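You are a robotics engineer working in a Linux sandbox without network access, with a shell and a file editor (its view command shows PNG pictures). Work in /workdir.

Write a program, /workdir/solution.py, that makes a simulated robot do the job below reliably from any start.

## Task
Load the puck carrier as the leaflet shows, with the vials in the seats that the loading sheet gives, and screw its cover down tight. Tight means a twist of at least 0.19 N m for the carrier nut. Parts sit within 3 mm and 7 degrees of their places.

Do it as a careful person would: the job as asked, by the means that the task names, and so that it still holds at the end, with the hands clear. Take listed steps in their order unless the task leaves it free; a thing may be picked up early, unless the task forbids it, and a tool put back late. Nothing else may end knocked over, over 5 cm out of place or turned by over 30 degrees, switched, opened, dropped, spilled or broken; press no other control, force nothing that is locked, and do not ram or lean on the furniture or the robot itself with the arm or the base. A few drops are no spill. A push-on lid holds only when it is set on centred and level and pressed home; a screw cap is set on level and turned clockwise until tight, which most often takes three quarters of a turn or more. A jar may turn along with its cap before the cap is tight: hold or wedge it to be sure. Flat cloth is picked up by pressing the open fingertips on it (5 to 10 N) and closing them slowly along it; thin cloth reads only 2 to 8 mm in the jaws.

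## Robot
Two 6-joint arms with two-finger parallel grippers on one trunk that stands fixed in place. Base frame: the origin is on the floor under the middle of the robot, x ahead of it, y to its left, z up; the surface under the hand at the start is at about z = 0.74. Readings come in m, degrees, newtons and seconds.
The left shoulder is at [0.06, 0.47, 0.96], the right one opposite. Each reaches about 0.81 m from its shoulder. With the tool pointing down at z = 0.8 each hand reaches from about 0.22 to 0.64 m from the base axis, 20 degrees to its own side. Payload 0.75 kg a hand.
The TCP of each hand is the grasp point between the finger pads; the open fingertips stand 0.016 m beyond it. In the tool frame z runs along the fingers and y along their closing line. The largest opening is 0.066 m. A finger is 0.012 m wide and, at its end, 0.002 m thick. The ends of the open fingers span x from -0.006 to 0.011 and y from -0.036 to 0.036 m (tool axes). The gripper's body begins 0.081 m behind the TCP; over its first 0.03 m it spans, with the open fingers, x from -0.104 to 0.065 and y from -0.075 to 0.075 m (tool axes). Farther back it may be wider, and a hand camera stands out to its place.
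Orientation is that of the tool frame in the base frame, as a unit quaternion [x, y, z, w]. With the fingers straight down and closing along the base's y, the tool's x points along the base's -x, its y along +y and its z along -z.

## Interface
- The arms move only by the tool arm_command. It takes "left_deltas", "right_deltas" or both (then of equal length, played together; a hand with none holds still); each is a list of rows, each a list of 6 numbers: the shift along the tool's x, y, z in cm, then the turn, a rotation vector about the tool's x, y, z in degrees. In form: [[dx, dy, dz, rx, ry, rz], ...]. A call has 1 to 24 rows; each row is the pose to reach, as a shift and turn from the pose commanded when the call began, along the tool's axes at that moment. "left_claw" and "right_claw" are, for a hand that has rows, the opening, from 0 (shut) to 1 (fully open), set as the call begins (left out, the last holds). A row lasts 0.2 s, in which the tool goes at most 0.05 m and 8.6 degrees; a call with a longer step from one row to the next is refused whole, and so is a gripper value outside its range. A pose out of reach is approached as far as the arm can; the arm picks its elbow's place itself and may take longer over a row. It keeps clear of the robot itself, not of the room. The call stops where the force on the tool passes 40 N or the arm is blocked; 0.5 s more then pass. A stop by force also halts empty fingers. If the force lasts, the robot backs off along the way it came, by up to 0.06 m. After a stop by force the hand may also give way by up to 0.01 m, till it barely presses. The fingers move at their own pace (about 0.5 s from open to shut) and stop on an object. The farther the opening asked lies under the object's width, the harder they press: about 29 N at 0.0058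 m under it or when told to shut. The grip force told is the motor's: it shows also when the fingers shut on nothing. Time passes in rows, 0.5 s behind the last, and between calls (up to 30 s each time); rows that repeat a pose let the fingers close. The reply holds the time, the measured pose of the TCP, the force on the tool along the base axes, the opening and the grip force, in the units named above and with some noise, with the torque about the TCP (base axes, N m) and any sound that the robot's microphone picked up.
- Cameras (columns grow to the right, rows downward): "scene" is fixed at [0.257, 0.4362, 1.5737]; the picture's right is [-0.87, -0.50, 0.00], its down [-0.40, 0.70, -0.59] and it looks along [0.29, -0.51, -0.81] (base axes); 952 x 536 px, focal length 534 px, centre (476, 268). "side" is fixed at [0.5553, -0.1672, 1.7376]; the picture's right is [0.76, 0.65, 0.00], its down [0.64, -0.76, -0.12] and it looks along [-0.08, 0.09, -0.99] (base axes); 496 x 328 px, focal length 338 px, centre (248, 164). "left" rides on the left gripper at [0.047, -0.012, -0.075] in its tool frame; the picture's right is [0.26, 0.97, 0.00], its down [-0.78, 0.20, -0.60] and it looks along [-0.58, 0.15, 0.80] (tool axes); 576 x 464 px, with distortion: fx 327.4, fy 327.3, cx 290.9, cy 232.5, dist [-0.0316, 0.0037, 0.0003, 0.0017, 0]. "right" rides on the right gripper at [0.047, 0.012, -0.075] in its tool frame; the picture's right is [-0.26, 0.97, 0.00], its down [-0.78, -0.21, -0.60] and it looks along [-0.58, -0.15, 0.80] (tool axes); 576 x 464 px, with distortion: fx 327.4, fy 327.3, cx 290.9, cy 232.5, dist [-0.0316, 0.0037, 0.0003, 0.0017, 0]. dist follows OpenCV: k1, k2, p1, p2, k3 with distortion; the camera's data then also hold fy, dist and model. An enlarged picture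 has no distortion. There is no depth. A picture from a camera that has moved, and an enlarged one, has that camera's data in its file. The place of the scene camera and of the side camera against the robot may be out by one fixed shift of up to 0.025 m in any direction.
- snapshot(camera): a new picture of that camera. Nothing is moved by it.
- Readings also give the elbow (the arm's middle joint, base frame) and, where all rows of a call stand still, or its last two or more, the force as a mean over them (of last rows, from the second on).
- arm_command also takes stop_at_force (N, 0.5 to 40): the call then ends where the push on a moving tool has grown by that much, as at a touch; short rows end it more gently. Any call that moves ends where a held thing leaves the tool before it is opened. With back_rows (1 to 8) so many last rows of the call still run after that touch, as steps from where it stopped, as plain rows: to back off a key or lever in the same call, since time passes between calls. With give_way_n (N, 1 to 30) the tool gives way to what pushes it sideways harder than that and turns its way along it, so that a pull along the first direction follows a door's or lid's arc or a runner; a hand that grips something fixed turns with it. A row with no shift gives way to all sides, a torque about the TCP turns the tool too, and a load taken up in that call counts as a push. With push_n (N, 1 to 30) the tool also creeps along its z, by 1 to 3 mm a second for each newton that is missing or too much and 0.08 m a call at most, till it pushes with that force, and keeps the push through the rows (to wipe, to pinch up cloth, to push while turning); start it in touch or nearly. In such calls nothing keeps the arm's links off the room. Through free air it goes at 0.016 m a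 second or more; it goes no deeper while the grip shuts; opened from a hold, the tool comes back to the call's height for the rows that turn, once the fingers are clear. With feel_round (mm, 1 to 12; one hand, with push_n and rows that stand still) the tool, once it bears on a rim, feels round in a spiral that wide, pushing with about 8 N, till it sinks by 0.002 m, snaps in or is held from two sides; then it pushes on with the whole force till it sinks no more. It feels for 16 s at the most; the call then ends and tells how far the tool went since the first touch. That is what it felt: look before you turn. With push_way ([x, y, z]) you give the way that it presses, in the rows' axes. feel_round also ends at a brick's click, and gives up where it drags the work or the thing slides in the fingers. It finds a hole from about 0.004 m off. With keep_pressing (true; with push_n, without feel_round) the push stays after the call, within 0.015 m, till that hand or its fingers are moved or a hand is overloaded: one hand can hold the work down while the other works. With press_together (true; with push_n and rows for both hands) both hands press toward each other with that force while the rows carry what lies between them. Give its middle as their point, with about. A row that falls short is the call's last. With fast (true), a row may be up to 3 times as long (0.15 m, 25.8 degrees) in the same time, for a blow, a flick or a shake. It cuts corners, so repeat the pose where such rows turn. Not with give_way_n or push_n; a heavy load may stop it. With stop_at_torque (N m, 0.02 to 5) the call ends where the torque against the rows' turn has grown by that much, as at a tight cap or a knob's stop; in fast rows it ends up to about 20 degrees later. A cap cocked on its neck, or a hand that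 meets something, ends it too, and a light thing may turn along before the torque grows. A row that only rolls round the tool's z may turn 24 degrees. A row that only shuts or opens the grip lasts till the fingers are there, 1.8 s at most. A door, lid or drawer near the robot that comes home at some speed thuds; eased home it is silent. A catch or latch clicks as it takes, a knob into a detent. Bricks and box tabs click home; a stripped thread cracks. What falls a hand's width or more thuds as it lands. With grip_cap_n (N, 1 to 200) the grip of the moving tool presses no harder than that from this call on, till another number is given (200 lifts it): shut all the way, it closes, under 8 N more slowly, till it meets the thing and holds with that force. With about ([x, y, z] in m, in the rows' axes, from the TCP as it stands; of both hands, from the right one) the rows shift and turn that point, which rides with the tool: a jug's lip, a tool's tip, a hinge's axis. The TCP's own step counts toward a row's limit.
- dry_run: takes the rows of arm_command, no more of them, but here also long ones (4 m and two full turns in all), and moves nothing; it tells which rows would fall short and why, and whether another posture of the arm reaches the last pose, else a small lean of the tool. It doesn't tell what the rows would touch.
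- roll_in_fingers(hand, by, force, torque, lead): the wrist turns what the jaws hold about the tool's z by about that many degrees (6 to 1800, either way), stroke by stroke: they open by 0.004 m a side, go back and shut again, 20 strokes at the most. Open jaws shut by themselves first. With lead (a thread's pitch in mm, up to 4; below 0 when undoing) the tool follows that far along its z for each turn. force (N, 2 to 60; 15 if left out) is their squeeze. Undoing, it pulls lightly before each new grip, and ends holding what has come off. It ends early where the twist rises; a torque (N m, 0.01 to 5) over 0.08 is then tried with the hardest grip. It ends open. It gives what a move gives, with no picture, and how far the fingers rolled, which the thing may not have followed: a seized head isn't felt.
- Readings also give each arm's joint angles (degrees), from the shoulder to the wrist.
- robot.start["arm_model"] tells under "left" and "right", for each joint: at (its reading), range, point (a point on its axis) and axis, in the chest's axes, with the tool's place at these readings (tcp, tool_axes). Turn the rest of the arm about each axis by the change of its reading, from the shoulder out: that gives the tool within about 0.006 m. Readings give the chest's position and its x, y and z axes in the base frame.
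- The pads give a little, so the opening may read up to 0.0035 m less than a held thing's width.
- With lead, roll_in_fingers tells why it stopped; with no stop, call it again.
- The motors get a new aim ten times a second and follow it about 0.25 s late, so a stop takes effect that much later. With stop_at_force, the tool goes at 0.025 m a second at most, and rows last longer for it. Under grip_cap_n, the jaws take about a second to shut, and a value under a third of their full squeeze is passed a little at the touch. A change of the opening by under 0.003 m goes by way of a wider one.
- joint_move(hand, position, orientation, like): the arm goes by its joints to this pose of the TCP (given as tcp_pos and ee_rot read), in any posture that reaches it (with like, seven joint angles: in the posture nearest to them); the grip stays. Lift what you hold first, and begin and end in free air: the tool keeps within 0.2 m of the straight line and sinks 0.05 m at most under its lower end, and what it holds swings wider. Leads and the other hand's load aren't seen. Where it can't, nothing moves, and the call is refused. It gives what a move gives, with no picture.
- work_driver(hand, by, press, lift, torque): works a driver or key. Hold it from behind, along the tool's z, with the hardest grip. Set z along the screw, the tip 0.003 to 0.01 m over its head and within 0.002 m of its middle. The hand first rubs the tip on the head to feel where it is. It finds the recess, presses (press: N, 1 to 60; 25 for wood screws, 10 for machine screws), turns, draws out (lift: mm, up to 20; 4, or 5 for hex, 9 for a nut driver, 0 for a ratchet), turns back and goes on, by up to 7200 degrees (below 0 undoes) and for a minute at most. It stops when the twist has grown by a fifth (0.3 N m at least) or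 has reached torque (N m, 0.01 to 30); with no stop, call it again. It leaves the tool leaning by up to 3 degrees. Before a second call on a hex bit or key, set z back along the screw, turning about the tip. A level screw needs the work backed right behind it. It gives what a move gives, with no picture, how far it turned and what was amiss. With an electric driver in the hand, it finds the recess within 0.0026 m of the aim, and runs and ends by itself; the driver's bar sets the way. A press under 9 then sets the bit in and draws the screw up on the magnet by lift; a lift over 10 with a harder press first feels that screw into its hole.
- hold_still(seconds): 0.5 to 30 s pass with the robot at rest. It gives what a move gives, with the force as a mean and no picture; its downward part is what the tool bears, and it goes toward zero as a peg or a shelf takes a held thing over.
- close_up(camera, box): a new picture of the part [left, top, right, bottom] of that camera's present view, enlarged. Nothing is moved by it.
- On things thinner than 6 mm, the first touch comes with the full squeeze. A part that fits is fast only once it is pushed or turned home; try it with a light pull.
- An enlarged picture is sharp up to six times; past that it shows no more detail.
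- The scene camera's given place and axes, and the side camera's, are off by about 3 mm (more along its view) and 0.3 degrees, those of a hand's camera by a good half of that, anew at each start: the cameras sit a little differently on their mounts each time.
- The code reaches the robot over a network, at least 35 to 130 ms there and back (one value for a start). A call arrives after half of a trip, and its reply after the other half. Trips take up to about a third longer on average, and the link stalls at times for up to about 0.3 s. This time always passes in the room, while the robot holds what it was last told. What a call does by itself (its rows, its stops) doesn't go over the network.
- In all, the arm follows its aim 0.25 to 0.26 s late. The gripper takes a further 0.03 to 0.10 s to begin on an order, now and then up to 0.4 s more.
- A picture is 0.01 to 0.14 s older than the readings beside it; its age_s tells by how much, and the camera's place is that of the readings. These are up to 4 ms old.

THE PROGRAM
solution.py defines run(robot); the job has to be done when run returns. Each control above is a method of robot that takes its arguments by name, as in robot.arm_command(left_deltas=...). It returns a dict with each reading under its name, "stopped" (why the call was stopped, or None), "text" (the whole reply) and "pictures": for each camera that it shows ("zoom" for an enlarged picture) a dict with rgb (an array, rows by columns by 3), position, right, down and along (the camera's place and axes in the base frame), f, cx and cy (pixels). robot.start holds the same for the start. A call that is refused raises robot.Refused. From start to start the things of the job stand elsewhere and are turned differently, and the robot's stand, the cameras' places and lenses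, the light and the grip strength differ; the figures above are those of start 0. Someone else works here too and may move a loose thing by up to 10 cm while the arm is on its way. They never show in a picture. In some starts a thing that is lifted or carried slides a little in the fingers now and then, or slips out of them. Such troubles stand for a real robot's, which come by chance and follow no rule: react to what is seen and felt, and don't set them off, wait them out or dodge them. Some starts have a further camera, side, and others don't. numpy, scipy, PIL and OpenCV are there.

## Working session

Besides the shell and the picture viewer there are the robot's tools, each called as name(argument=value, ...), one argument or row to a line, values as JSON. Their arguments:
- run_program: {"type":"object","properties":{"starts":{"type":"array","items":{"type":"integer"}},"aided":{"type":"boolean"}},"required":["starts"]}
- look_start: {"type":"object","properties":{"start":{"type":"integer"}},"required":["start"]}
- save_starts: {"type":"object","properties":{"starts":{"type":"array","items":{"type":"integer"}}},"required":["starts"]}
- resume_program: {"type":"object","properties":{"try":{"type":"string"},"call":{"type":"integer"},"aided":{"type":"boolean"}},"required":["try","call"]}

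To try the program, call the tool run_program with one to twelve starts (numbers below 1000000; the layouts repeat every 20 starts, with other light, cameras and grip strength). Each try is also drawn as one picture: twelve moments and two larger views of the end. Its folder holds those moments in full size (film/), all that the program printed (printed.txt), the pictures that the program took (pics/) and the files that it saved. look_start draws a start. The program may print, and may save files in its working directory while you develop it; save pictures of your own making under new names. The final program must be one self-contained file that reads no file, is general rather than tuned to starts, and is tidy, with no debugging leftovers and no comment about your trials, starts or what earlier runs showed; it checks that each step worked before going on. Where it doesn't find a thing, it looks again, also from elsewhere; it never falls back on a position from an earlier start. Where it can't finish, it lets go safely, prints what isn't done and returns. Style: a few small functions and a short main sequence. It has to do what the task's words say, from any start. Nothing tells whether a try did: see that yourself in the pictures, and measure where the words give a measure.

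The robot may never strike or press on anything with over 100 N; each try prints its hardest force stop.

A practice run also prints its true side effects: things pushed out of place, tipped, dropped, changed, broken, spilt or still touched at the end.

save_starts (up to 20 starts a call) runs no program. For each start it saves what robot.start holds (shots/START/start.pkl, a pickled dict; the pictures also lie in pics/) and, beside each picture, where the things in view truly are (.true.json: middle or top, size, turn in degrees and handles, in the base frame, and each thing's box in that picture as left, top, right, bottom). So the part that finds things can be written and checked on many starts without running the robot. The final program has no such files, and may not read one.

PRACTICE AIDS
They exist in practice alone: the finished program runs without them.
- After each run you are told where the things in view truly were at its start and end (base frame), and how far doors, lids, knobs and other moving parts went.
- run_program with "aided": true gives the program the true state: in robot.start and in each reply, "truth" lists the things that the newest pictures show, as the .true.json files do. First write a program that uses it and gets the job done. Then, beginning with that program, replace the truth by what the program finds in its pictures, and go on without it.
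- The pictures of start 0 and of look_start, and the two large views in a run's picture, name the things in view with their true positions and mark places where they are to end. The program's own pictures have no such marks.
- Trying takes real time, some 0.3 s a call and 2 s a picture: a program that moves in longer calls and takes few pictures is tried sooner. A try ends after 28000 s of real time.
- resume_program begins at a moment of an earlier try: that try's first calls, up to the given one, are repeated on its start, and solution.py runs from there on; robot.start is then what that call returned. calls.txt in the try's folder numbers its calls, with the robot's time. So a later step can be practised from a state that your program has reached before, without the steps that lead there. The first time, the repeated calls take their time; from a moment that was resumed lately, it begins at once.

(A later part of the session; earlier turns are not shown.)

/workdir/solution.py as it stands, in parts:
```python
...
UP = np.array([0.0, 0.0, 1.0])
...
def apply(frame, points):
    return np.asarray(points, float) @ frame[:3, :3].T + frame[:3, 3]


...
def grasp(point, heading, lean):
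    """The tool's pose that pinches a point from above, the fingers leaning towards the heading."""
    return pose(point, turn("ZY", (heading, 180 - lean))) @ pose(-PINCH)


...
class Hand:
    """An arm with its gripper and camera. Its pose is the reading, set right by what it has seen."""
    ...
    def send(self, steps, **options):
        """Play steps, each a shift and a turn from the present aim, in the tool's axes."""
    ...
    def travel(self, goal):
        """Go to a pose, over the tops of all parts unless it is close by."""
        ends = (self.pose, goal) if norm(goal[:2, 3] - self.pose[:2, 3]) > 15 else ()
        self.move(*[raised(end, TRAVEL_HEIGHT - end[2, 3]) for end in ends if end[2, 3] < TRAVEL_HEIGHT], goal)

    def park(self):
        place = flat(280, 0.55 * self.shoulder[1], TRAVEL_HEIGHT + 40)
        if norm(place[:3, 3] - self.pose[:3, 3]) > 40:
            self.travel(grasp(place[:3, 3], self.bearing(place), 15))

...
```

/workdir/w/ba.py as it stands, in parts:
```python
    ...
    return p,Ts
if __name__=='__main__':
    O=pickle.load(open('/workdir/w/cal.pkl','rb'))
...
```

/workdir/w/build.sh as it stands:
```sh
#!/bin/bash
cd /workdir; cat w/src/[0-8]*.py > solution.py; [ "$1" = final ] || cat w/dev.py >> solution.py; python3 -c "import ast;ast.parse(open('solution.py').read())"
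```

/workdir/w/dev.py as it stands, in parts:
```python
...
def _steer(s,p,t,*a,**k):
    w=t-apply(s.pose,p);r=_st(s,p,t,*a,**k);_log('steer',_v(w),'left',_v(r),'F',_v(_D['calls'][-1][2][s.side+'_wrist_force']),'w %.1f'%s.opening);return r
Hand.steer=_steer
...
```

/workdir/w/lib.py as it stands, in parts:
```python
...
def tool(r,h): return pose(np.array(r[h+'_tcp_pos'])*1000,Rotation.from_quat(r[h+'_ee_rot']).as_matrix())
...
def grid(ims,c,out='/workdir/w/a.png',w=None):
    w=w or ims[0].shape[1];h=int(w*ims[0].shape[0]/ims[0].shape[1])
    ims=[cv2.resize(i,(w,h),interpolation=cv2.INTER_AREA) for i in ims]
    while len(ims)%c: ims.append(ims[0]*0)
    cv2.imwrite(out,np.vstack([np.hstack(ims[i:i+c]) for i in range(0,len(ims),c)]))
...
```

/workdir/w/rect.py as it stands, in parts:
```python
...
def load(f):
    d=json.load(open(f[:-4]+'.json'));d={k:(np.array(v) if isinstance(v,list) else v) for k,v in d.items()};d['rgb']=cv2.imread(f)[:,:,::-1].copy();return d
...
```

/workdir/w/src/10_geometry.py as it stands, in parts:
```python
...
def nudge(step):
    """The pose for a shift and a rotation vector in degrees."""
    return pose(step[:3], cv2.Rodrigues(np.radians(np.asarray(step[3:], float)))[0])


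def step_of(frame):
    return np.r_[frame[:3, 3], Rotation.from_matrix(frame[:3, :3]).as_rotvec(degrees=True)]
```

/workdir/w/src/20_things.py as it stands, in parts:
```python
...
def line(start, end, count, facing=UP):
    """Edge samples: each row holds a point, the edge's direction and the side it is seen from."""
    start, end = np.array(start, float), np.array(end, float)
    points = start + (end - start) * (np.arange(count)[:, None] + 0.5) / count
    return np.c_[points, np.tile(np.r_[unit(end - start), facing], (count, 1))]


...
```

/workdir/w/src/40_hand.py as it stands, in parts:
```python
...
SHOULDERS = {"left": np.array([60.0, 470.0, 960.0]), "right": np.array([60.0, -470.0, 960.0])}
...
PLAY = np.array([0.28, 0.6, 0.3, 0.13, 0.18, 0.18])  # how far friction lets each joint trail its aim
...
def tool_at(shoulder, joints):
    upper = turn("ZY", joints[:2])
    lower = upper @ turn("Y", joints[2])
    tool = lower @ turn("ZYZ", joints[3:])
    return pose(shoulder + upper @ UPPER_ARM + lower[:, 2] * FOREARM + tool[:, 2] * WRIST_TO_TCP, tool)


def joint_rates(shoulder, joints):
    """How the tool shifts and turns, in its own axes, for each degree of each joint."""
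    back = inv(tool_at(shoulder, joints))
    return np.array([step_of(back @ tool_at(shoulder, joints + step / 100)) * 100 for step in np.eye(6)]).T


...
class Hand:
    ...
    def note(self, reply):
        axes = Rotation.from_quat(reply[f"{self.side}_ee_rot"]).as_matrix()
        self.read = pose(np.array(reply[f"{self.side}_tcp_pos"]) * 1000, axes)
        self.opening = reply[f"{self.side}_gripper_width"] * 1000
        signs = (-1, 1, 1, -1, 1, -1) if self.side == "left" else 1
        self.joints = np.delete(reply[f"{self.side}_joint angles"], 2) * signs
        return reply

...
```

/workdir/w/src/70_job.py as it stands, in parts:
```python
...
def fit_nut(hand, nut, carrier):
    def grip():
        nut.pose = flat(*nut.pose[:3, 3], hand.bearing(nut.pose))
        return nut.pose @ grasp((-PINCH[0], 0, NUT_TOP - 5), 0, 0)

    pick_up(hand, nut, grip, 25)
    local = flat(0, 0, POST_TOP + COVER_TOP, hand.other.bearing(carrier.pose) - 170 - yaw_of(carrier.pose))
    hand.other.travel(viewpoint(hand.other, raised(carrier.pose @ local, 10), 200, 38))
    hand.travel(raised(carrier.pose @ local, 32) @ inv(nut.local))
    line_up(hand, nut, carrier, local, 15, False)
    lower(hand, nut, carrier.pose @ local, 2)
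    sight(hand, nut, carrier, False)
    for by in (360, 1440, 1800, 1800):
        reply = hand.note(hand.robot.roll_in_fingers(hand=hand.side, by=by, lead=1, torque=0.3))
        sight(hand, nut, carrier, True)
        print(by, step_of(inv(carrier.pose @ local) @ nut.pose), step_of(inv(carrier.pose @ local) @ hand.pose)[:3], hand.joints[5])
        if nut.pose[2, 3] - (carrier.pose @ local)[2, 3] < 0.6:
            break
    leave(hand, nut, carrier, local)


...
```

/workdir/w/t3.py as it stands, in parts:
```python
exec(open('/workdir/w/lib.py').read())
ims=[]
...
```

View /workdir/w/a.png

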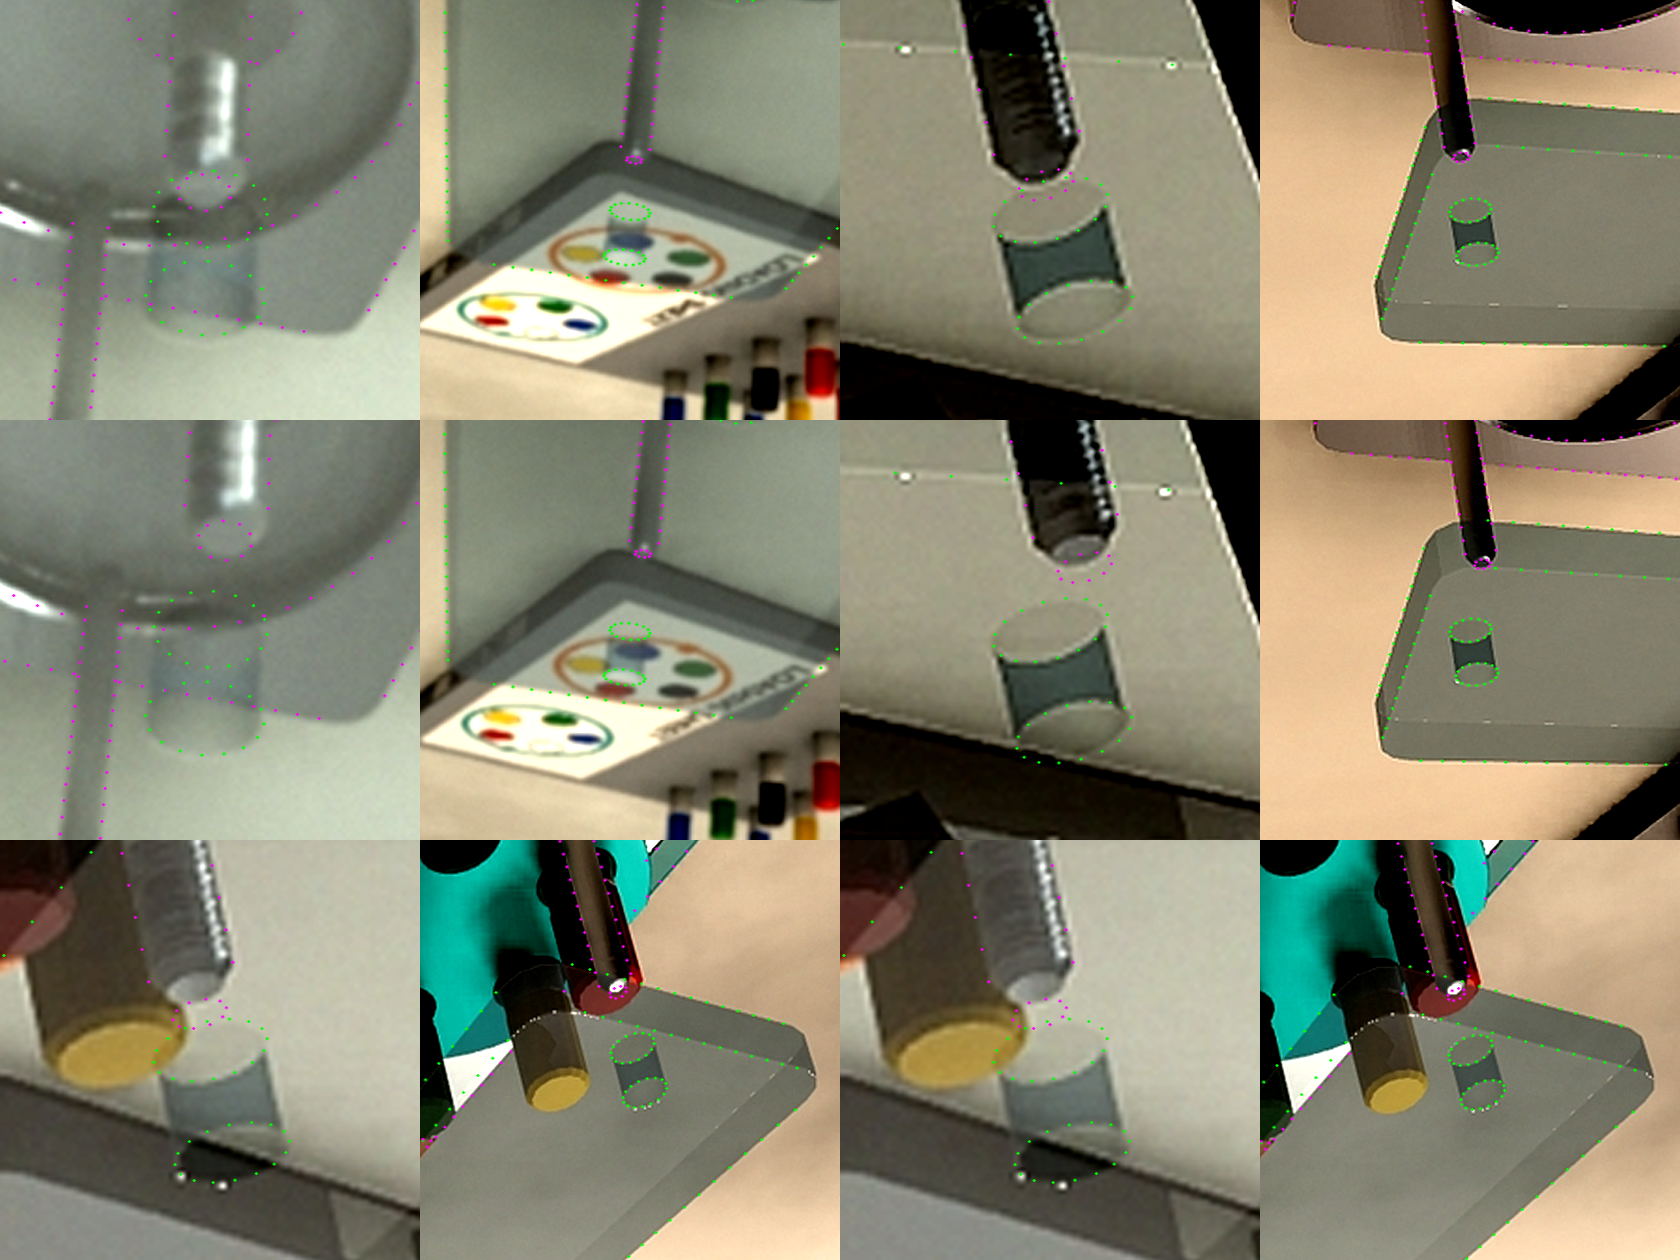

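```bash
cd /workdir && cat > w/jt.py <<'EOF'
exec(open('/workdir/w/lib.py').read())
def joints(r,h): return np.delete(r[h+'_joint angles'],2)*((-1,1,1,-1,1,-1) if h=='left' else 1)
def ik(h,T,q):
    for _ in range(4): q=q+np.linalg.solve(joint_rates(SHOULDERS[h],q),step_of(inv(tool_at(SHOULDERS[h],q))@T))
    return q
def track(run,h):
    calls=pickle.load(open(f'/workdir/runs/{run}/calls.pkl','rb'));C=None;out=[]
    st=int(run.split('start')[1]);f=f'/workdir/shots/{st}/start.pkl'
    C=tool(pickle.load(open(f,'rb')),h) if os.path.exists(f) else None
    for n,k,r in calls:
        if n=='roll_in_fingers': break
        if h+'_deltas' not in k: continue
        if C is None or r['stopped']: C=tool(r,h);continue
        row=np.array(k[h+'_deltas'][-1])*(10,10,10,1,1,1);C=C@nudge(row)
        q=ik(h,tool(r,h),joints(r,h));a=ik(h,C,q)
        J=joint_rates(SHOULDERS[h],q);R=tool(r,h)[:3,:3]
        tau=np.degrees(J[:3].T@(R.T@r[h+'_wrist_force'])/1000)+J[3:].T@(R.T@r[h+'_moment'])
        out.append(dict(t=r['clock'],q=q,a=a,row=row,tau=tau,n=len(k[h+'_deltas']),F=np.array(r[h+'_wrist_force']),qr=joints(r,h),T=tool(r,h),C=C))
    return out
if __name__=='__main__':
    import matplotlib;matplotlib.use('Agg');import matplotlib.pyplot as plt
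    S=[a.split(':') for a in sys.argv[1:]]
    fig,ax=plt.subplots(5,len(S),figsize=(18,12),squeeze=False)
    for c,(run,h,t0,t1) in enumerate(S):
        o=track(run,h);t=np.array([x['t'] for x in o]);q=np.array([x['q'] for x in o]);e=np.array([x['a'] for x in o])-q;dq=np.r_[q[:1]*0,np.diff(q,axis=0)]
        m=(t>float(t0))&(t<float(t1));i=np.arange(len(t))
        for j in range(5):
            A=ax[j,c];A.plot(i[m],e[m,j],'k-',lw=.4)
            for s,col in((dq[:,j]>.1,'r'),(dq[:,j]<-.1,'b'),(abs(dq[:,j])<=.1,'k')): A.plot(i[m&s],e[m&s,j],col+'.')
            A.grid();A.set_title(f'{run} {h} j{j}',fontsize=9)
    plt.tight_layout();plt.savefig('/workdir/w/a.png',dpi=95)
EOF
python3 w/jt.py 012_start1:left:118:300 012_start2:left:95:190 011_start0:right:225:400
```

```text
Traceback (most recent call last):
  File "/workdir/w/jt.py", line 21, in <module>
    import matplotlib;matplotlib.use('Agg');import matplotlib.pyplot as plt
    ^^^^^^^^^^^^^^^^^
ModuleNotFoundError: No module named 'matplotlib'
```

```bash
cd /workdir && python3 - <<'EOF'
s=open('w/jt.py').read()
s=s[:s.index("if __name__")]+'''if __name__=='__main__' and len(sys.argv)>1 and ':' in sys.argv[1]:
    S=[a.split(':') for a in sys.argv[1:]];cols=[]
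    for run,h,t0,t1 in S:
        o=track(run,h);t=np.array([x['t'] for x in o]);q=np.array([x['q'] for x in o]);e=np.array([x['a'] for x in o])-q;dq=np.r_[q[:1]*0,np.diff(q,axis=0)]
        m=(t>float(t0))&(t<float(t1));e,dq=e[m],dq[m];rows=[]
        for j in range(5):
            im=np.full((230,580,3),255,'u1');md=np.round(np.median(e[:,j])*2)/2
            for g in np.arange(-1.5,1.6,.5): y=int(115-g*70);cv2.line(im,(0,y),(580,y),(210,210,210));cv2.putText(im,'%.1f'%(g+md),(0,y),0,.35,(0,0,0))
            P=np.c_[np.linspace(30,570,len(e)),115-(e[:,j]-md)*70].astype(int);cv2.polylines(im,[P],False,(150,150,150))
            for p,d in zip(P,dq[:,j]): cv2.circle(im,tuple(map(int,p)),3,(0,0,255) if d>.1 else (255,0,0) if d<-.1 else (0,0,0),-1)
            cv2.putText(im,f'{run} {h} j{j}',(200,12),0,.45,(0,0,0));rows.append(im)
        cols.append(np.vstack(rows))
    cv2.imwrite('/workdir/w/a.png',np.hstack(cols))
'''
open('w/jt.py','w').write(s)
EOF
python3 w/jt.py 012_start1:left:118:300 012_start2:left:95:190 011_start0:right:225:330
```

```text
(no output)
```

View /workdir/w/a.png

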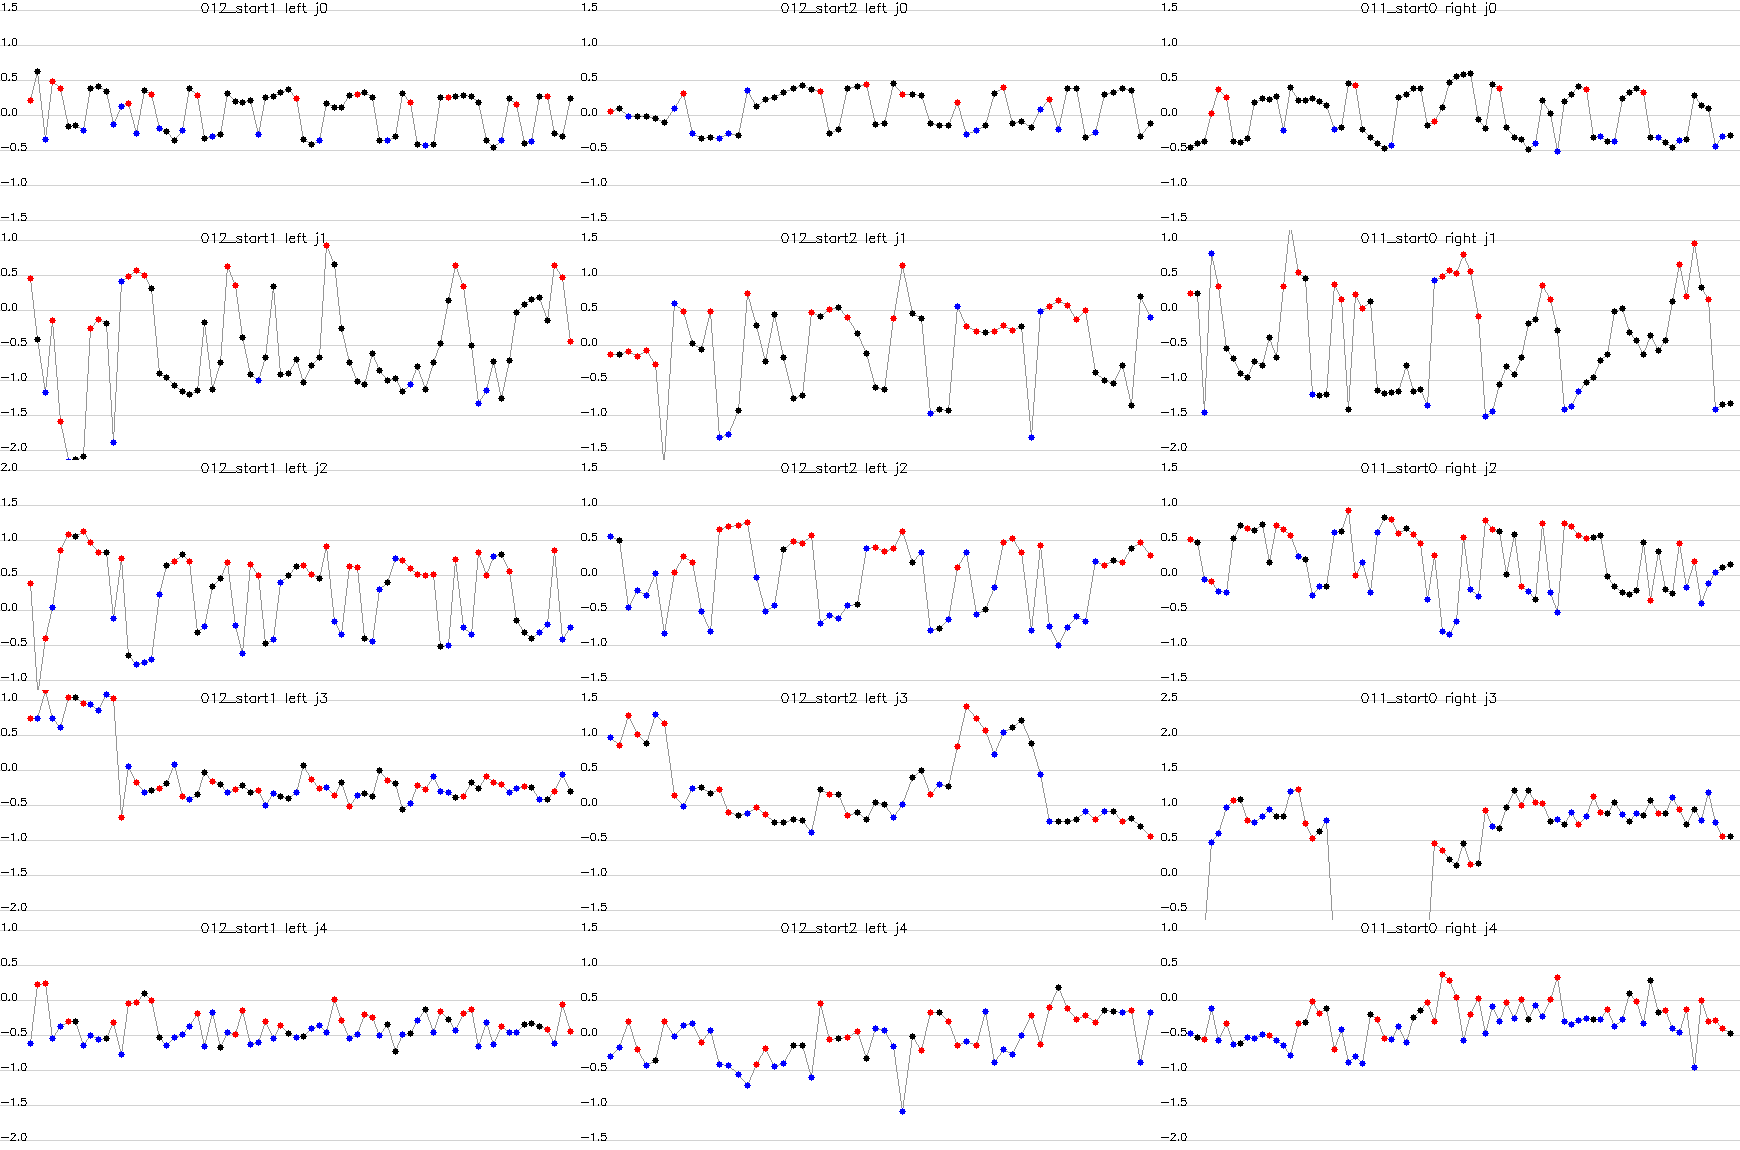

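```bash
cd /workdir && w/build.sh; cat >> solution.py <<'EOF'
def _run(robot):
    left, right = Hand(robot, "left"), Hand(robot, "right")
    left.other, right.other = right, left
    left.park();right.park()
    rng=np.random.default_rng(0);P=np.array([10,0,40.]);res=[]
    BACK=np.array([1.0,2.3,1.3,.6,.8,.6])
    for hand,xy,hd,lean in((left,(320,15),-70,20),(left,(330,0),-120,0),(right,(310,-30),70,20),(right,(330,60),20,20)):
        hand.other.park()
        hand.travel(grasp((*xy,830),hd,lean))
        for var,prof in enumerate(([1,1,.5,0],[1,.7,.4,.15,0],[1,1,0,0])):
            def cyc(way):
                rates=joint_rates(hand.shoulder,hand.joints)
                s=np.sign(np.linalg.solve(rates,np.r_[-hand.read[2,:3],0,0,0])+.004)
                w=np.r_[way@hand.read[:3,:3],0,0,0]
                hand.send([w-rates@(s*BACK*k) for k in prof])
            for rep in range(2):
                cyc(np.array([0,0,8.]))
                for i in range(5):
                    way=rng.normal(0,1.,3);a=apply(hand.pose,P);cyc(way);res.append((hand.side,hd,var,'c',way,apply(hand.pose,P)-a-way))
                for i in range(2):
                    way=-4*UP;a=apply(hand.pose,P);w=np.r_[way@hand.read[:3,:3],0,0,0];hand.send([w/2,w]);res.append((hand.side,hd,var,'d%d'%i,way,apply(hand.pose,P)-a-way))
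    _pickle.dump(res,open('res.pkl','wb'))
EOF
```

```text
(no output)
```

run_program(
  starts=[1,0],
)

```text
start 1: the program ran to its end; ended at 292 s after 199 calls; force stops 0; side effects: none; picture: runs/013_start1/film.png
truly, at the start (base frame, m): puck carrier middle [0.538, -0.048, 0.779], turned -91.0 degrees; orange vial puck middle [0.475, 0.179, 0.763], turned 92.0 degrees; teal vial puck middle [0.459, 0.298, 0.763], turned -76.0 degrees; red sample vial middle [0.596, -0.269, 0.763], turned 91.0 degrees; yellow sample vial middle [0.545, -0.194, 0.763], turned 91.0 degrees; blue sample vial middle [0.548, -0.346, 0.763], turned 91.0 degrees; green sample vial middle [0.595, -0.193, 0.763], turned 91.0 degrees; black sample vial middle [0.546, -0.27, 0.763], turned 91.0 degrees; green sample vial middle [0.547, -0.308, 0.763], turned 91.0 degrees; blue sample vial middle [0.598, -0.345, 0.763], turned 91.0 degrees; red sample vial middle [0.546, -0.232, 0.763], turned 91.0 degrees; yellow sample vial middle [0.597, -0.307, 0.763], turned 91.0 degrees; carrier cover middle [0.594, 0.255, 0.763], turned -82.0 degrees; carrier nut middle [0.521, 0.246, 0.76], turned 98.0 degrees; vial board middle [0.511, -0.271, 0.746], turned -89.0 degrees; puck board middle [0.526, 0.246, 0.75], turned -82.0 degrees
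truly, at the end (base frame, m): puck carrier middle [0.538, -0.048, 0.779], turned -91.0 degrees; orange vial puck middle [0.475, 0.179, 0.763], turned 92.0 degrees; teal vial puck middle [0.459, 0.298, 0.763], turned -76.0 degrees; red sample vial middle [0.596, -0.269, 0.763], turned 91.0 degrees; yellow sample vial middle [0.545, -0.194, 0.763], turned 91.0 degrees; blue sample vial middle [0.548, -0.346, 0.763], turned 91.0 degrees; green sample vial middle [0.595, -0.193, 0.763], turned 91.0 degrees; green sample vial middle [0.547, -0.308, 0.763], turned 91.0 degrees; blue sample vial middle [0.598, -0.345, 0.763], turned 91.0 degrees; yellow sample vial middle [0.597, -0.307, 0.763], turned 91.0 degrees; carrier cover middle [0.594, 0.255, 0.763], turned -82.0 degrees; carrier nut middle [0.521, 0.246, 0.76], turned 98.0 degrees; puck board middle [0.526, 0.246, 0.75], turned -82.0 degrees; vial board middle [0.511, -0.271, 0.746], turned -89.0 degrees; purple sample vial middle [0.596, -0.231, 0.763], turned 91.0 degrees

start 0: the program ran to its end; ended at 286 s after 199 calls; force stops 0; side effects: none; picture: runs/013_start0/film.png
truly, at the start (base frame, m): puck carrier middle [0.541, -0.036, 0.779], turned -94.0 degrees; orange vial puck middle [0.48, 0.158, 0.763], turned 89.0 degrees; teal vial puck middle [0.468, 0.277, 0.763], turned -79.0 degrees; red sample vial middle [0.627, -0.267, 0.763], turned 91.0 degrees; yellow sample vial middle [0.575, -0.192, 0.763], turned 91.0 degrees; blue sample vial middle [0.579, -0.344, 0.763], turned 91.0 degrees; green sample vial middle [0.625, -0.191, 0.763], turned 91.0 degrees; black sample vial middle [0.577, -0.268, 0.763], turned 91.0 degrees; green sample vial middle [0.578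, -0.306, 0.763], turned 91.0 degrees; blue sample vial middle [0.629, -0.343, 0.763], turned 91.0 degrees; red sample vial middle [0.576, -0.23, 0.763], turned 91.0 degrees; yellow sample vial middle [0.628, -0.305, 0.763], turned 91.0 degrees; carrier cover middle [0.601, 0.23, 0.763], turned -85.0 degrees; carrier nut middle [0.529, 0.223, 0.76], turned 95.0 degrees; vial board middle [0.542, -0.269, 0.746], turned -89.0 degrees; purple sample vial middle [0.626, -0.229, 0.763], turned 91.0 degrees
truly, at the end (base frame, m): puck carrier middle [0.541, -0.036, 0.779], turned -94.0 degrees; orange vial puck middle [0.48, 0.158, 0.763], turned 89.0 degrees; teal vial puck middle [0.468, 0.277, 0.763], turned -79.0 degrees; red sample vial middle [0.627, -0.267, 0.763], turned 91.0 degrees; yellow sample vial middle [0.575, -0.192, 0.763], turned 91.0 degrees; blue sample vial middle [0.579, -0.344, 0.763], turned 91.0 degrees; green sample vial middle [0.625, -0.191, 0.763], turned 91.0 degrees; black sample vial middle [0.577, -0.268, 0.763], turned 91.0 degrees; green sample vial middle [0.578, -0.306, 0.763], turned 91.0 degrees; blue sample vial middle [0.629, -0.343, 0.763], turned 91.0 degrees; red sample vial middle [0.576, -0.23, 0.763], turned 91.0 degrees; yellow sample vial middle [0.628, -0.305, 0.763], turned 91.0 degrees; carrier cover middle [0.601, 0.23, 0.763], turned -85.0 degrees; carrier nut middle [0.529, 0.223, 0.76], turned 95.0 degrees; puck board middle [0.534, 0.223, 0.75], turned -85.0 degrees; vial board middle [0.542, -0.269, 0.746], turned -89.0 degrees
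```

```bash
cd /workdir && cat > w/t4.py <<'EOF'
import pickle,numpy as np,sys
np.set_printoptions(precision=1,suppress=True,linewidth=200)
for s in(0,1):
    R=pickle.load(open(f'/workdir/runs/{sys.argv[1]}_start{s}/res.pkl','rb'))
    for key in dict.fromkeys(r[:3] for r in R):
        E=np.array([r[5] for r in R if r[:3]==key and r[3]=='c'])
        print(s,*key,'rms',np.sqrt((E**2).mean(0)),*[r[5] for r in R if r[:3]==key and r[3]!='c'])
EOF
python3 w/t4.py 013
```

```text
0 left -70 0 rms [0.9 0.7 0.6] [ 0.5 -0.1 -0.5] [ 0.1  0.  -0.2] [-0.  1. -0.] [0.1 0.1 0.6]
0 left -70 1 rms [1.  0.5 0.5] [-0.3  1.  -0.9] [ 0.3 -0.2  0.3] [ 0.5 -0.1  0.3] [ 0.   0.1 -1.5]
0 left -70 2 rms [1.4 0.9 1.3] [ 0.1  1.2 -0.7] [ 0.1  0.1 -0.5] [1.  1.1 0.7] [ 0.4 -0.3  0.6]
0 left -120 0 rms [0.6 1.3 1.3] [-0.   0.7 -0.6] [ 0.4 -0.6  0.9] [ 0.   0.5 -1.2] [ 1.1 -1.9  2.3]
0 left -120 1 rms [0.6 1.  1.1] [ 0.5  1.1 -0.1] [ 0.9 -0.9  1.2] [ 0.8 -0.2  0.7] [-0.3  0.4 -1.8]
0 left -120 2 rms [0.8 1.1 0.8] [-0.   0.5 -1. ] [-0.1  0.2  0.4] [-0.2  0.1 -0.4] [0.1 0.3 0. ]
0 right 70 0 rms [1.8 1.3 1.3] [0.  0.5 0.2] [-0.1 -0.4  0.2] [-1.1  0.3 -1.1] [-0.8 -0.6 -1.2]
0 right 70 1 rms [0.8 0.9 1.2] [1.  1.6 2.7] [ 0.5  0.3 -0.1] [-1.2 -0.4 -0.6] [-0.1  0.1 -1.2]
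0 right 70 2 rms [1.6 1.7 1.4] [-0.2 -0.3  0.2] [-0.3 -0.  -0.3] [0.  0.1 1.6] [-0.3  0.  -0.6]
0 right 20 0 rms [0.9 0.8 1. ] [-0.6 -0.4 -1.1] [-0.2 -0.5 -0.8] [-0.5  0.4  0. ] [-0.  -0.1 -0.5]
0 right 20 1 rms [0.7 1.2 1.8] [-0.1  0.2  1.9] [-0.1  0.3  1.2] [-0.3 -1.1 -0.7] [-0.2  0.3  0.1]
0 right 20 2 rms [1.6 1.7 1.3] [-0.4  0.7  2.1] [ 0.1 -0.7  0.1] [-0.1  0.4  1.6] [0.3 0.7 1. ]
1 left -70 0 rms [0.9 1.1 0.9] [-0.2  0.7 -0.2] [ 0.4 -0.2 -0.2] [-0.3  1.4  0.1] [ 0.5 -0.4 -0.3]
1 left -70 1 rms [0.7 0.5 1.2] [ 0.4  0.  -0.3] [ 0.4 -0.1  0.7] [1.5 0.5 0.7] [ 0.3 -0.1 -0.1]
1 left -70 2 rms [0.9 1.4 1. ] [ 0.5 -0.4  0.7] [-0.3  1.3 -0.9] [ 0.3 -0.  -0.3] [ 0.2 -0.1 -1. ]
1 left -120 0 rms [0.9 1.  1.2] [-0.3 -0.1  0.4] [ 0.5 -0.4  0.4] [0.  0.1 0.2] [-0.2 -0.4 -0.3]
1 left -120 1 rms [0.8 0.9 1.5] [ 0.3 -0.4  0. ] [ 0.3 -0.2 -0.1] [ 0.1 -0.4  0.6] [-0.3  1.   0.4]
1 left -120 2 rms [1.3 1.5 0.7] [-0.4  0.7 -1.1] [ 0.6 -0.9  1.7] [-0.3  1.2 -0.4] [ 0.3 -0.6  0.2]
1 right 70 0 rms [1.3 0.8 0.9] [ 0.4 -0.1 -0.6] [-0.1 -0.1 -0.3] [-0.5 -0.5 -0. ] [ 0.3  0.4 -0.6]
1 right 70 1 rms [1.2 1.2 1.3] [-0.2 -0.5 -1.7] [0.  0.9 0.8] [-0.2 -0.2  1.1] [-0.2 -0.4 -1.1]
1 right 70 2 rms [1.2 0.7 0.6] [0.5 0.2 0.6] [ 0.1  0.  -0. ] [ 0.3  0.1 -0.3] [0.  0.1 0.6]
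1 right 20 0 rms [1.3 1.2 0.9] [ 0.1  0.5 -0.9] [-0.4 -0.6 -1.6] [0.5 0.6 1. ] [-0.7 -1.  -0.7]
1 right 20 1 rms [0.8 0.9 2.1] [-0.3 -0.3  0.7] [ 0.3  0.6 -0.2] [0.  0.  0.8] [-0.8 -0.9 -2.1]
1 right 20 2 rms [1.2 1.4 1.5] [-0.1 -0.1  0.2] [-0.5 -0.2 -1.2] [-0.6 -0.7  0.1] [-0.   0.9  1. ]
```

```bash
cd /workdir && cat > w/t5.py <<'EOF'
exec(open('/workdir/w/jt.py').read())
E=[];TA=[];X=[];CC=[]
for s in(0,1):
  for h in('left','right'):
    o=[x for x in track(f'013_start{s}',h) if x['n'] in(2,4,5) and not x['row'][3:].any()]
    assert len(o)==96,len(o)
    for g in range(12):
        G=o[8*g+1:8*g+6]
        e=np.array([x['a']-x['q'] for x in G]);ta=np.array([x['tau'] for x in G])
        x_=np.array([np.r_[x['T'][:3,3]-x['C'][:3,3],Rotation.from_matrix(x['T'][:3,:3]@x['C'][:3,:3].T).as_rotvec(degrees=True)] for x in G])
        E+=list(e-e.mean(0));TA+=list(ta-ta.mean(0));X+=list(x_-x_.mean(0));CC.append((G,x_))
        if s==1 and h=='left' and g<4:
            for x,y in zip(G,x_): print(x['C'][:3,3],y,x['a']-x['q'],x['row'][:3])
            print()
E,TA,X=map(np.array,(E,TA,X))
print(E.std(0),TA.std(0),[round(np.corrcoef(E[:,j],TA[:,j])[0,1],2) for j in range(6)]);print(X.std(0));print(np.corrcoef(X.T))
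# periodicity in the commanded absolute position, the row, or the joints
for name,get,res in(('abs',lambda x:x['C'][:3,3],lambda x:x['T'][:3,3]-x['C'][:3,3]),('joint',lambda x:x['a'],lambda x:x['q']-x['a'])):
  for j in range(len(get(CC[0][0][0]))):
    best=[]
    for per in np.geomspace(.05,5,3000):
        z=0
        for G,_ in CC:
            r=np.array([res(x)[j] for x in G]);z+=((r-r.mean())*np.exp(2j*np.pi*np.array([get(x)[j] for x in G])/per)).sum()
        best.append((abs(z)/240,per))
    print(name,j,np.round(max(best),3),np.round(np.median([b[0] for b in best]),3))
EOF
python3 w/t5.py
```

```text
[316.58  18.54 841.76] [ 1.52 -3.84  7.54 -0.81 -0.7  -0.27] [ 0.12  0.53  0.49 -0.19  0.03 -0.05] [-0.37  0.08 -0.55]
[316.69  18.   842.11] [-0.09 -3.8   7.29 -0.8  -0.71 -0.36] [ 0.29  0.63  0.25 -0.24  0.17  0.04] [-0.63 -0.08 -0.16]
[317.98  18.97 841.4 ] [-0.28 -3.67  6.7  -0.69 -0.37 -0.41] [ 0.19  0.49  0.42  0.15 -0.15 -0.3 ] [0.67 1.54 0.51]
[316.72  18.33 841.45] [-0.12 -4.53  7.05 -0.85 -0.49  0.02] [ 0.3   0.49  0.45 -0.13  0.06  0.41] [-0.17 -1.4   0.02]
[314.38  18.13 840.22] [ 1.22 -4.23  7.18 -0.55 -0.72 -0.18] [ 0.25  0.38  0.73 -0.57 -0.25  0.41] [ 0.96 -2.26  0.98]

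[313.65  17.59 839.9 ] [ 0.95 -4.09  7.6  -0.71 -0.75 -0.19] [ 0.25  0.53  0.53 -0.46 -0.05  0.32] [-0.15 -0.87  0.39]
[314.06  18.64 839.78] [ 0.34 -2.24  5.92 -0.67 -0.5  -0.22] [ 0.11  0.6   0.06 -0.05  0.17 -0.11] [ 0.84  0.74 -0.16]
[315.43  17.97 840.11] [ 0.97 -4.27  7.59 -0.76 -0.46 -0.4 ] [ 0.12  0.44  0.69  0.1  -0.27 -0.33] [-1.14  1.07  0.03]
[316.33  18.08 839.36] [ 0.37 -3.38  7.34 -0.62 -0.69 -0.45] [ 0.23  0.6   0.37 -0.3  -0.08 -0.06] [0.05 0.88 0.77]
[315.41  17.61 839.59] [-0.11 -4.11  7.51 -0.65 -0.51 -0.32] [ 0.27  0.52  0.55 -0.16 -0.25  0.07] [-0.19 -1.02 -0.17]

[314.4   17.41 839.44] [-0.6  -4.31  5.76 -0.8  -0.71 -0.36] [ 0.37  0.46  0.22 -0.27  0.38  0.13] [ 0.18 -1.02  0.1 ]
[314.95  17.62 839.79] [-0.25 -4.02  7.21 -0.64 -0.68 -0.36] [ 0.34  0.55  0.42 -0.38 -0.06  0.2 ] [-0.1   0.58 -0.34]
[314.3   17.48 840.58] [-0.1  -3.18  7.82 -0.73 -0.62 -0.37] [ 0.23  0.73  0.22 -0.16 -0.01 -0.06] [-0.17 -0.66 -0.77]
[315.82  16.21 842.07] [-0.62 -3.91  8.93 -0.87 -0.36 -0.16] [ 0.24  0.77  0.38  0.14 -0.22  0.03] [-2.09  0.99 -0.87]
[317.17  16.99 842.33] [-0.37 -3.79  6.97 -0.73 -0.62 -0.37] [ 0.29  0.58  0.29 -0.18  0.07  0.01] [ 0.18  1.53 -0.35]

[316.87  18.42 844.32] [ 0.33 -4.82  6.88 -0.57 -0.59 -0.37] [ 0.31  0.3   0.81 -0.31 -0.31  0.14] [ 0.74  0.19 -2.34]
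[318.67  19.74 844.67] [ 0.03 -4.34  8.13 -0.8  -0.71 -0.36] [ 0.31  0.63  0.45 -0.26 -0.02  0.09] [ 0.49  2.14 -0.55]
[317.47  19.72 845.34] [ 0.73 -4.52  7.56 -0.71 -0.75 -0.19] [ 0.3   0.47  0.62 -0.46 -0.07  0.38] [ 0.15 -1.14 -0.75]
[316.18  20.11 845.79] [ 0.22 -4.71  6.51 -0.76 -0.89 -0.49] [ 0.37  0.43  0.43 -0.45  0.26  0.09] [ 0.61 -1.08 -0.68]
[316.88  18.94 845.1 ] [-1.28 -4.04  6.6  -0.59 -0.44 -0.48] [ 0.36  0.48  0.43 -0.08 -0.19 -0.07] [-1.05  0.26  1.08]

[0.1  0.14 0.25 0.15 0.19 0.17] [0.25 0.3  0.28 0.07 0.13 0.02] [np.float64(-0.06), np.float64(-0.07), np.float64(-0.09), np.float64(-0.1), np.float64(-0.03), np.float64(0.05)]
[0.75 0.69 0.84 0.12 0.11 0.11]
[[ 1.    0.16  0.26  0.09 -0.02  0.07]
 [ 0.16  1.    0.17  0.23 -0.05  0.2 ]
 [ 0.26  0.17  1.    0.17 -0.23 -0.11]
 [ 0.09  0.23  0.17  1.   -0.19 -0.28]
 [-0.02 -0.05 -0.23 -0.19  1.    0.09]
 [ 0.07  0.2  -0.11 -0.28  0.09  1.  ]]
abs 0 [0.12 0.16] 0.039
abs 1 [0.12 1.28] 0.037
abs 2 [0.14 0.05] 0.045
joint 0 [0.02 0.25] 0.004
joint 1 [0.02 0.12] 0.005
joint 2 [0.04 0.87] 0.013
joint 3 [0.02 0.07] 0.004
joint 4 [0.03 0.07] 0.008
joint 5 [0.02 0.14] 0.007
```

```bash
cd /workdir && cat > w/t6.py <<'EOF'
exec(open('/workdir/w/jt.py').read())
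from scipy.optimize import minimize
D=[]
for run in('011_start0','011_start1','012_start1','012_start2','012_start3','012_start4'):
  calls=pickle.load(open(f'/workdir/runs/{run}/calls.pkl','rb'))
  for h in('left','right'):
    S=[];pr=None
    for n,k,r in calls:
        if n=='roll_in_fingers': break
        if h+'_deltas' not in k: continue
        if pr is not None:
            rows=np.array(k[h+'_deltas'])*(10,10,10,1,1,1);q0=joints(pr,h);q1=joints(r,h);J=joint_rates(SHOULDERS[h],q0)
            T0=tool_at(SHOULDERS[h],q0);A=[];q=q0
            for w in rows: q=ik(h,T0@nudge(w),q);A.append(q-q0)
            use=rows.any() and not rows[:,3:].any() and norm(rows[-1])<35 and r[h+'_wrist_force'][2]<2.2 and pr[h+'_wrist_force'][2]<2.2
            S.append((np.array(A),q1-q0,J[:3]+np.cross(np.radians(J[3:].T),(0,0,20)).T,use,q0,(inv(tool(pr,h))@tool(r,h)@[0,0,20,1])[:3]-(0,0,20),tool(pr,h)[:3,:3]))
        pr=r
    D.append((run,h,S))
def sim(P,S,gain=0,thr=.25,slope=0):
    tr=np.zeros(6);E=[];P0=np.array(P)
    for A,mv,J,use,q0,d,R in S:
        P=P0*(1+slope*np.array([0,1,0,0,0,0])*(np.sin(np.radians(q0[1]))-.55))
        g=np.zeros(6)
        for a in A: g=np.clip(g,tr+a-P,tr+a+P)
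        if use: E.append(R@(J@g-d))
        s=np.sign(mv);big=abs(mv)>thr
        if use: P0=P0+gain*big*(1-s*tr/P)/2*np.clip(s*(tr+a-mv)-P,-.5,.5)*[1,1,1,0,0,0]
        tr=np.where(big,s*P,np.clip(tr+a-mv,-P,P)) if norm(a)<10 else tr+a-g
    return np.reshape(E,(-1,3))
def tot(P,**k): E=np.vstack([sim(P,S,**k) for _,_,S in D]);return np.abs(E).mean(0)
print(tot(PLAY),sum(s[3] for _,_,S in D for s in S))
r=minimize(lambda p:tot(np.r_[p[:5],.18],slope=p[5])@[1,1,.5],[.3,.75,.42,.13,.2,.3],method='Nelder-Mead',options=dict(maxfev=300));P=np.r_[r.x[:5],.18];print(r.x,tot(P,slope=r.x[5]),tot(P))
for g in(.1,.25): print(g,tot(P,gain=g,slope=r.x[5]))
for t in(.15,.4,1,99): print('thr',t,tot(P,thr=t,slope=r.x[5]))
EOF
python3 w/t6.py
```

```text
[1.09 0.81 0.97] 396
[0.35 0.74 0.45 0.12 0.12 0.37] [0.92 0.65 0.8 ] [0.92 0.65 0.81]
0.1 [0.93 0.65 0.83]
0.25 [0.97 0.71 0.89]
thr 0.15 [0.94 0.68 0.84]
thr 0.4 [0.97 0.69 0.82]
thr 1 [1.01 0.73 0.93]
thr 99 [1.07 0.76 1.03]
```

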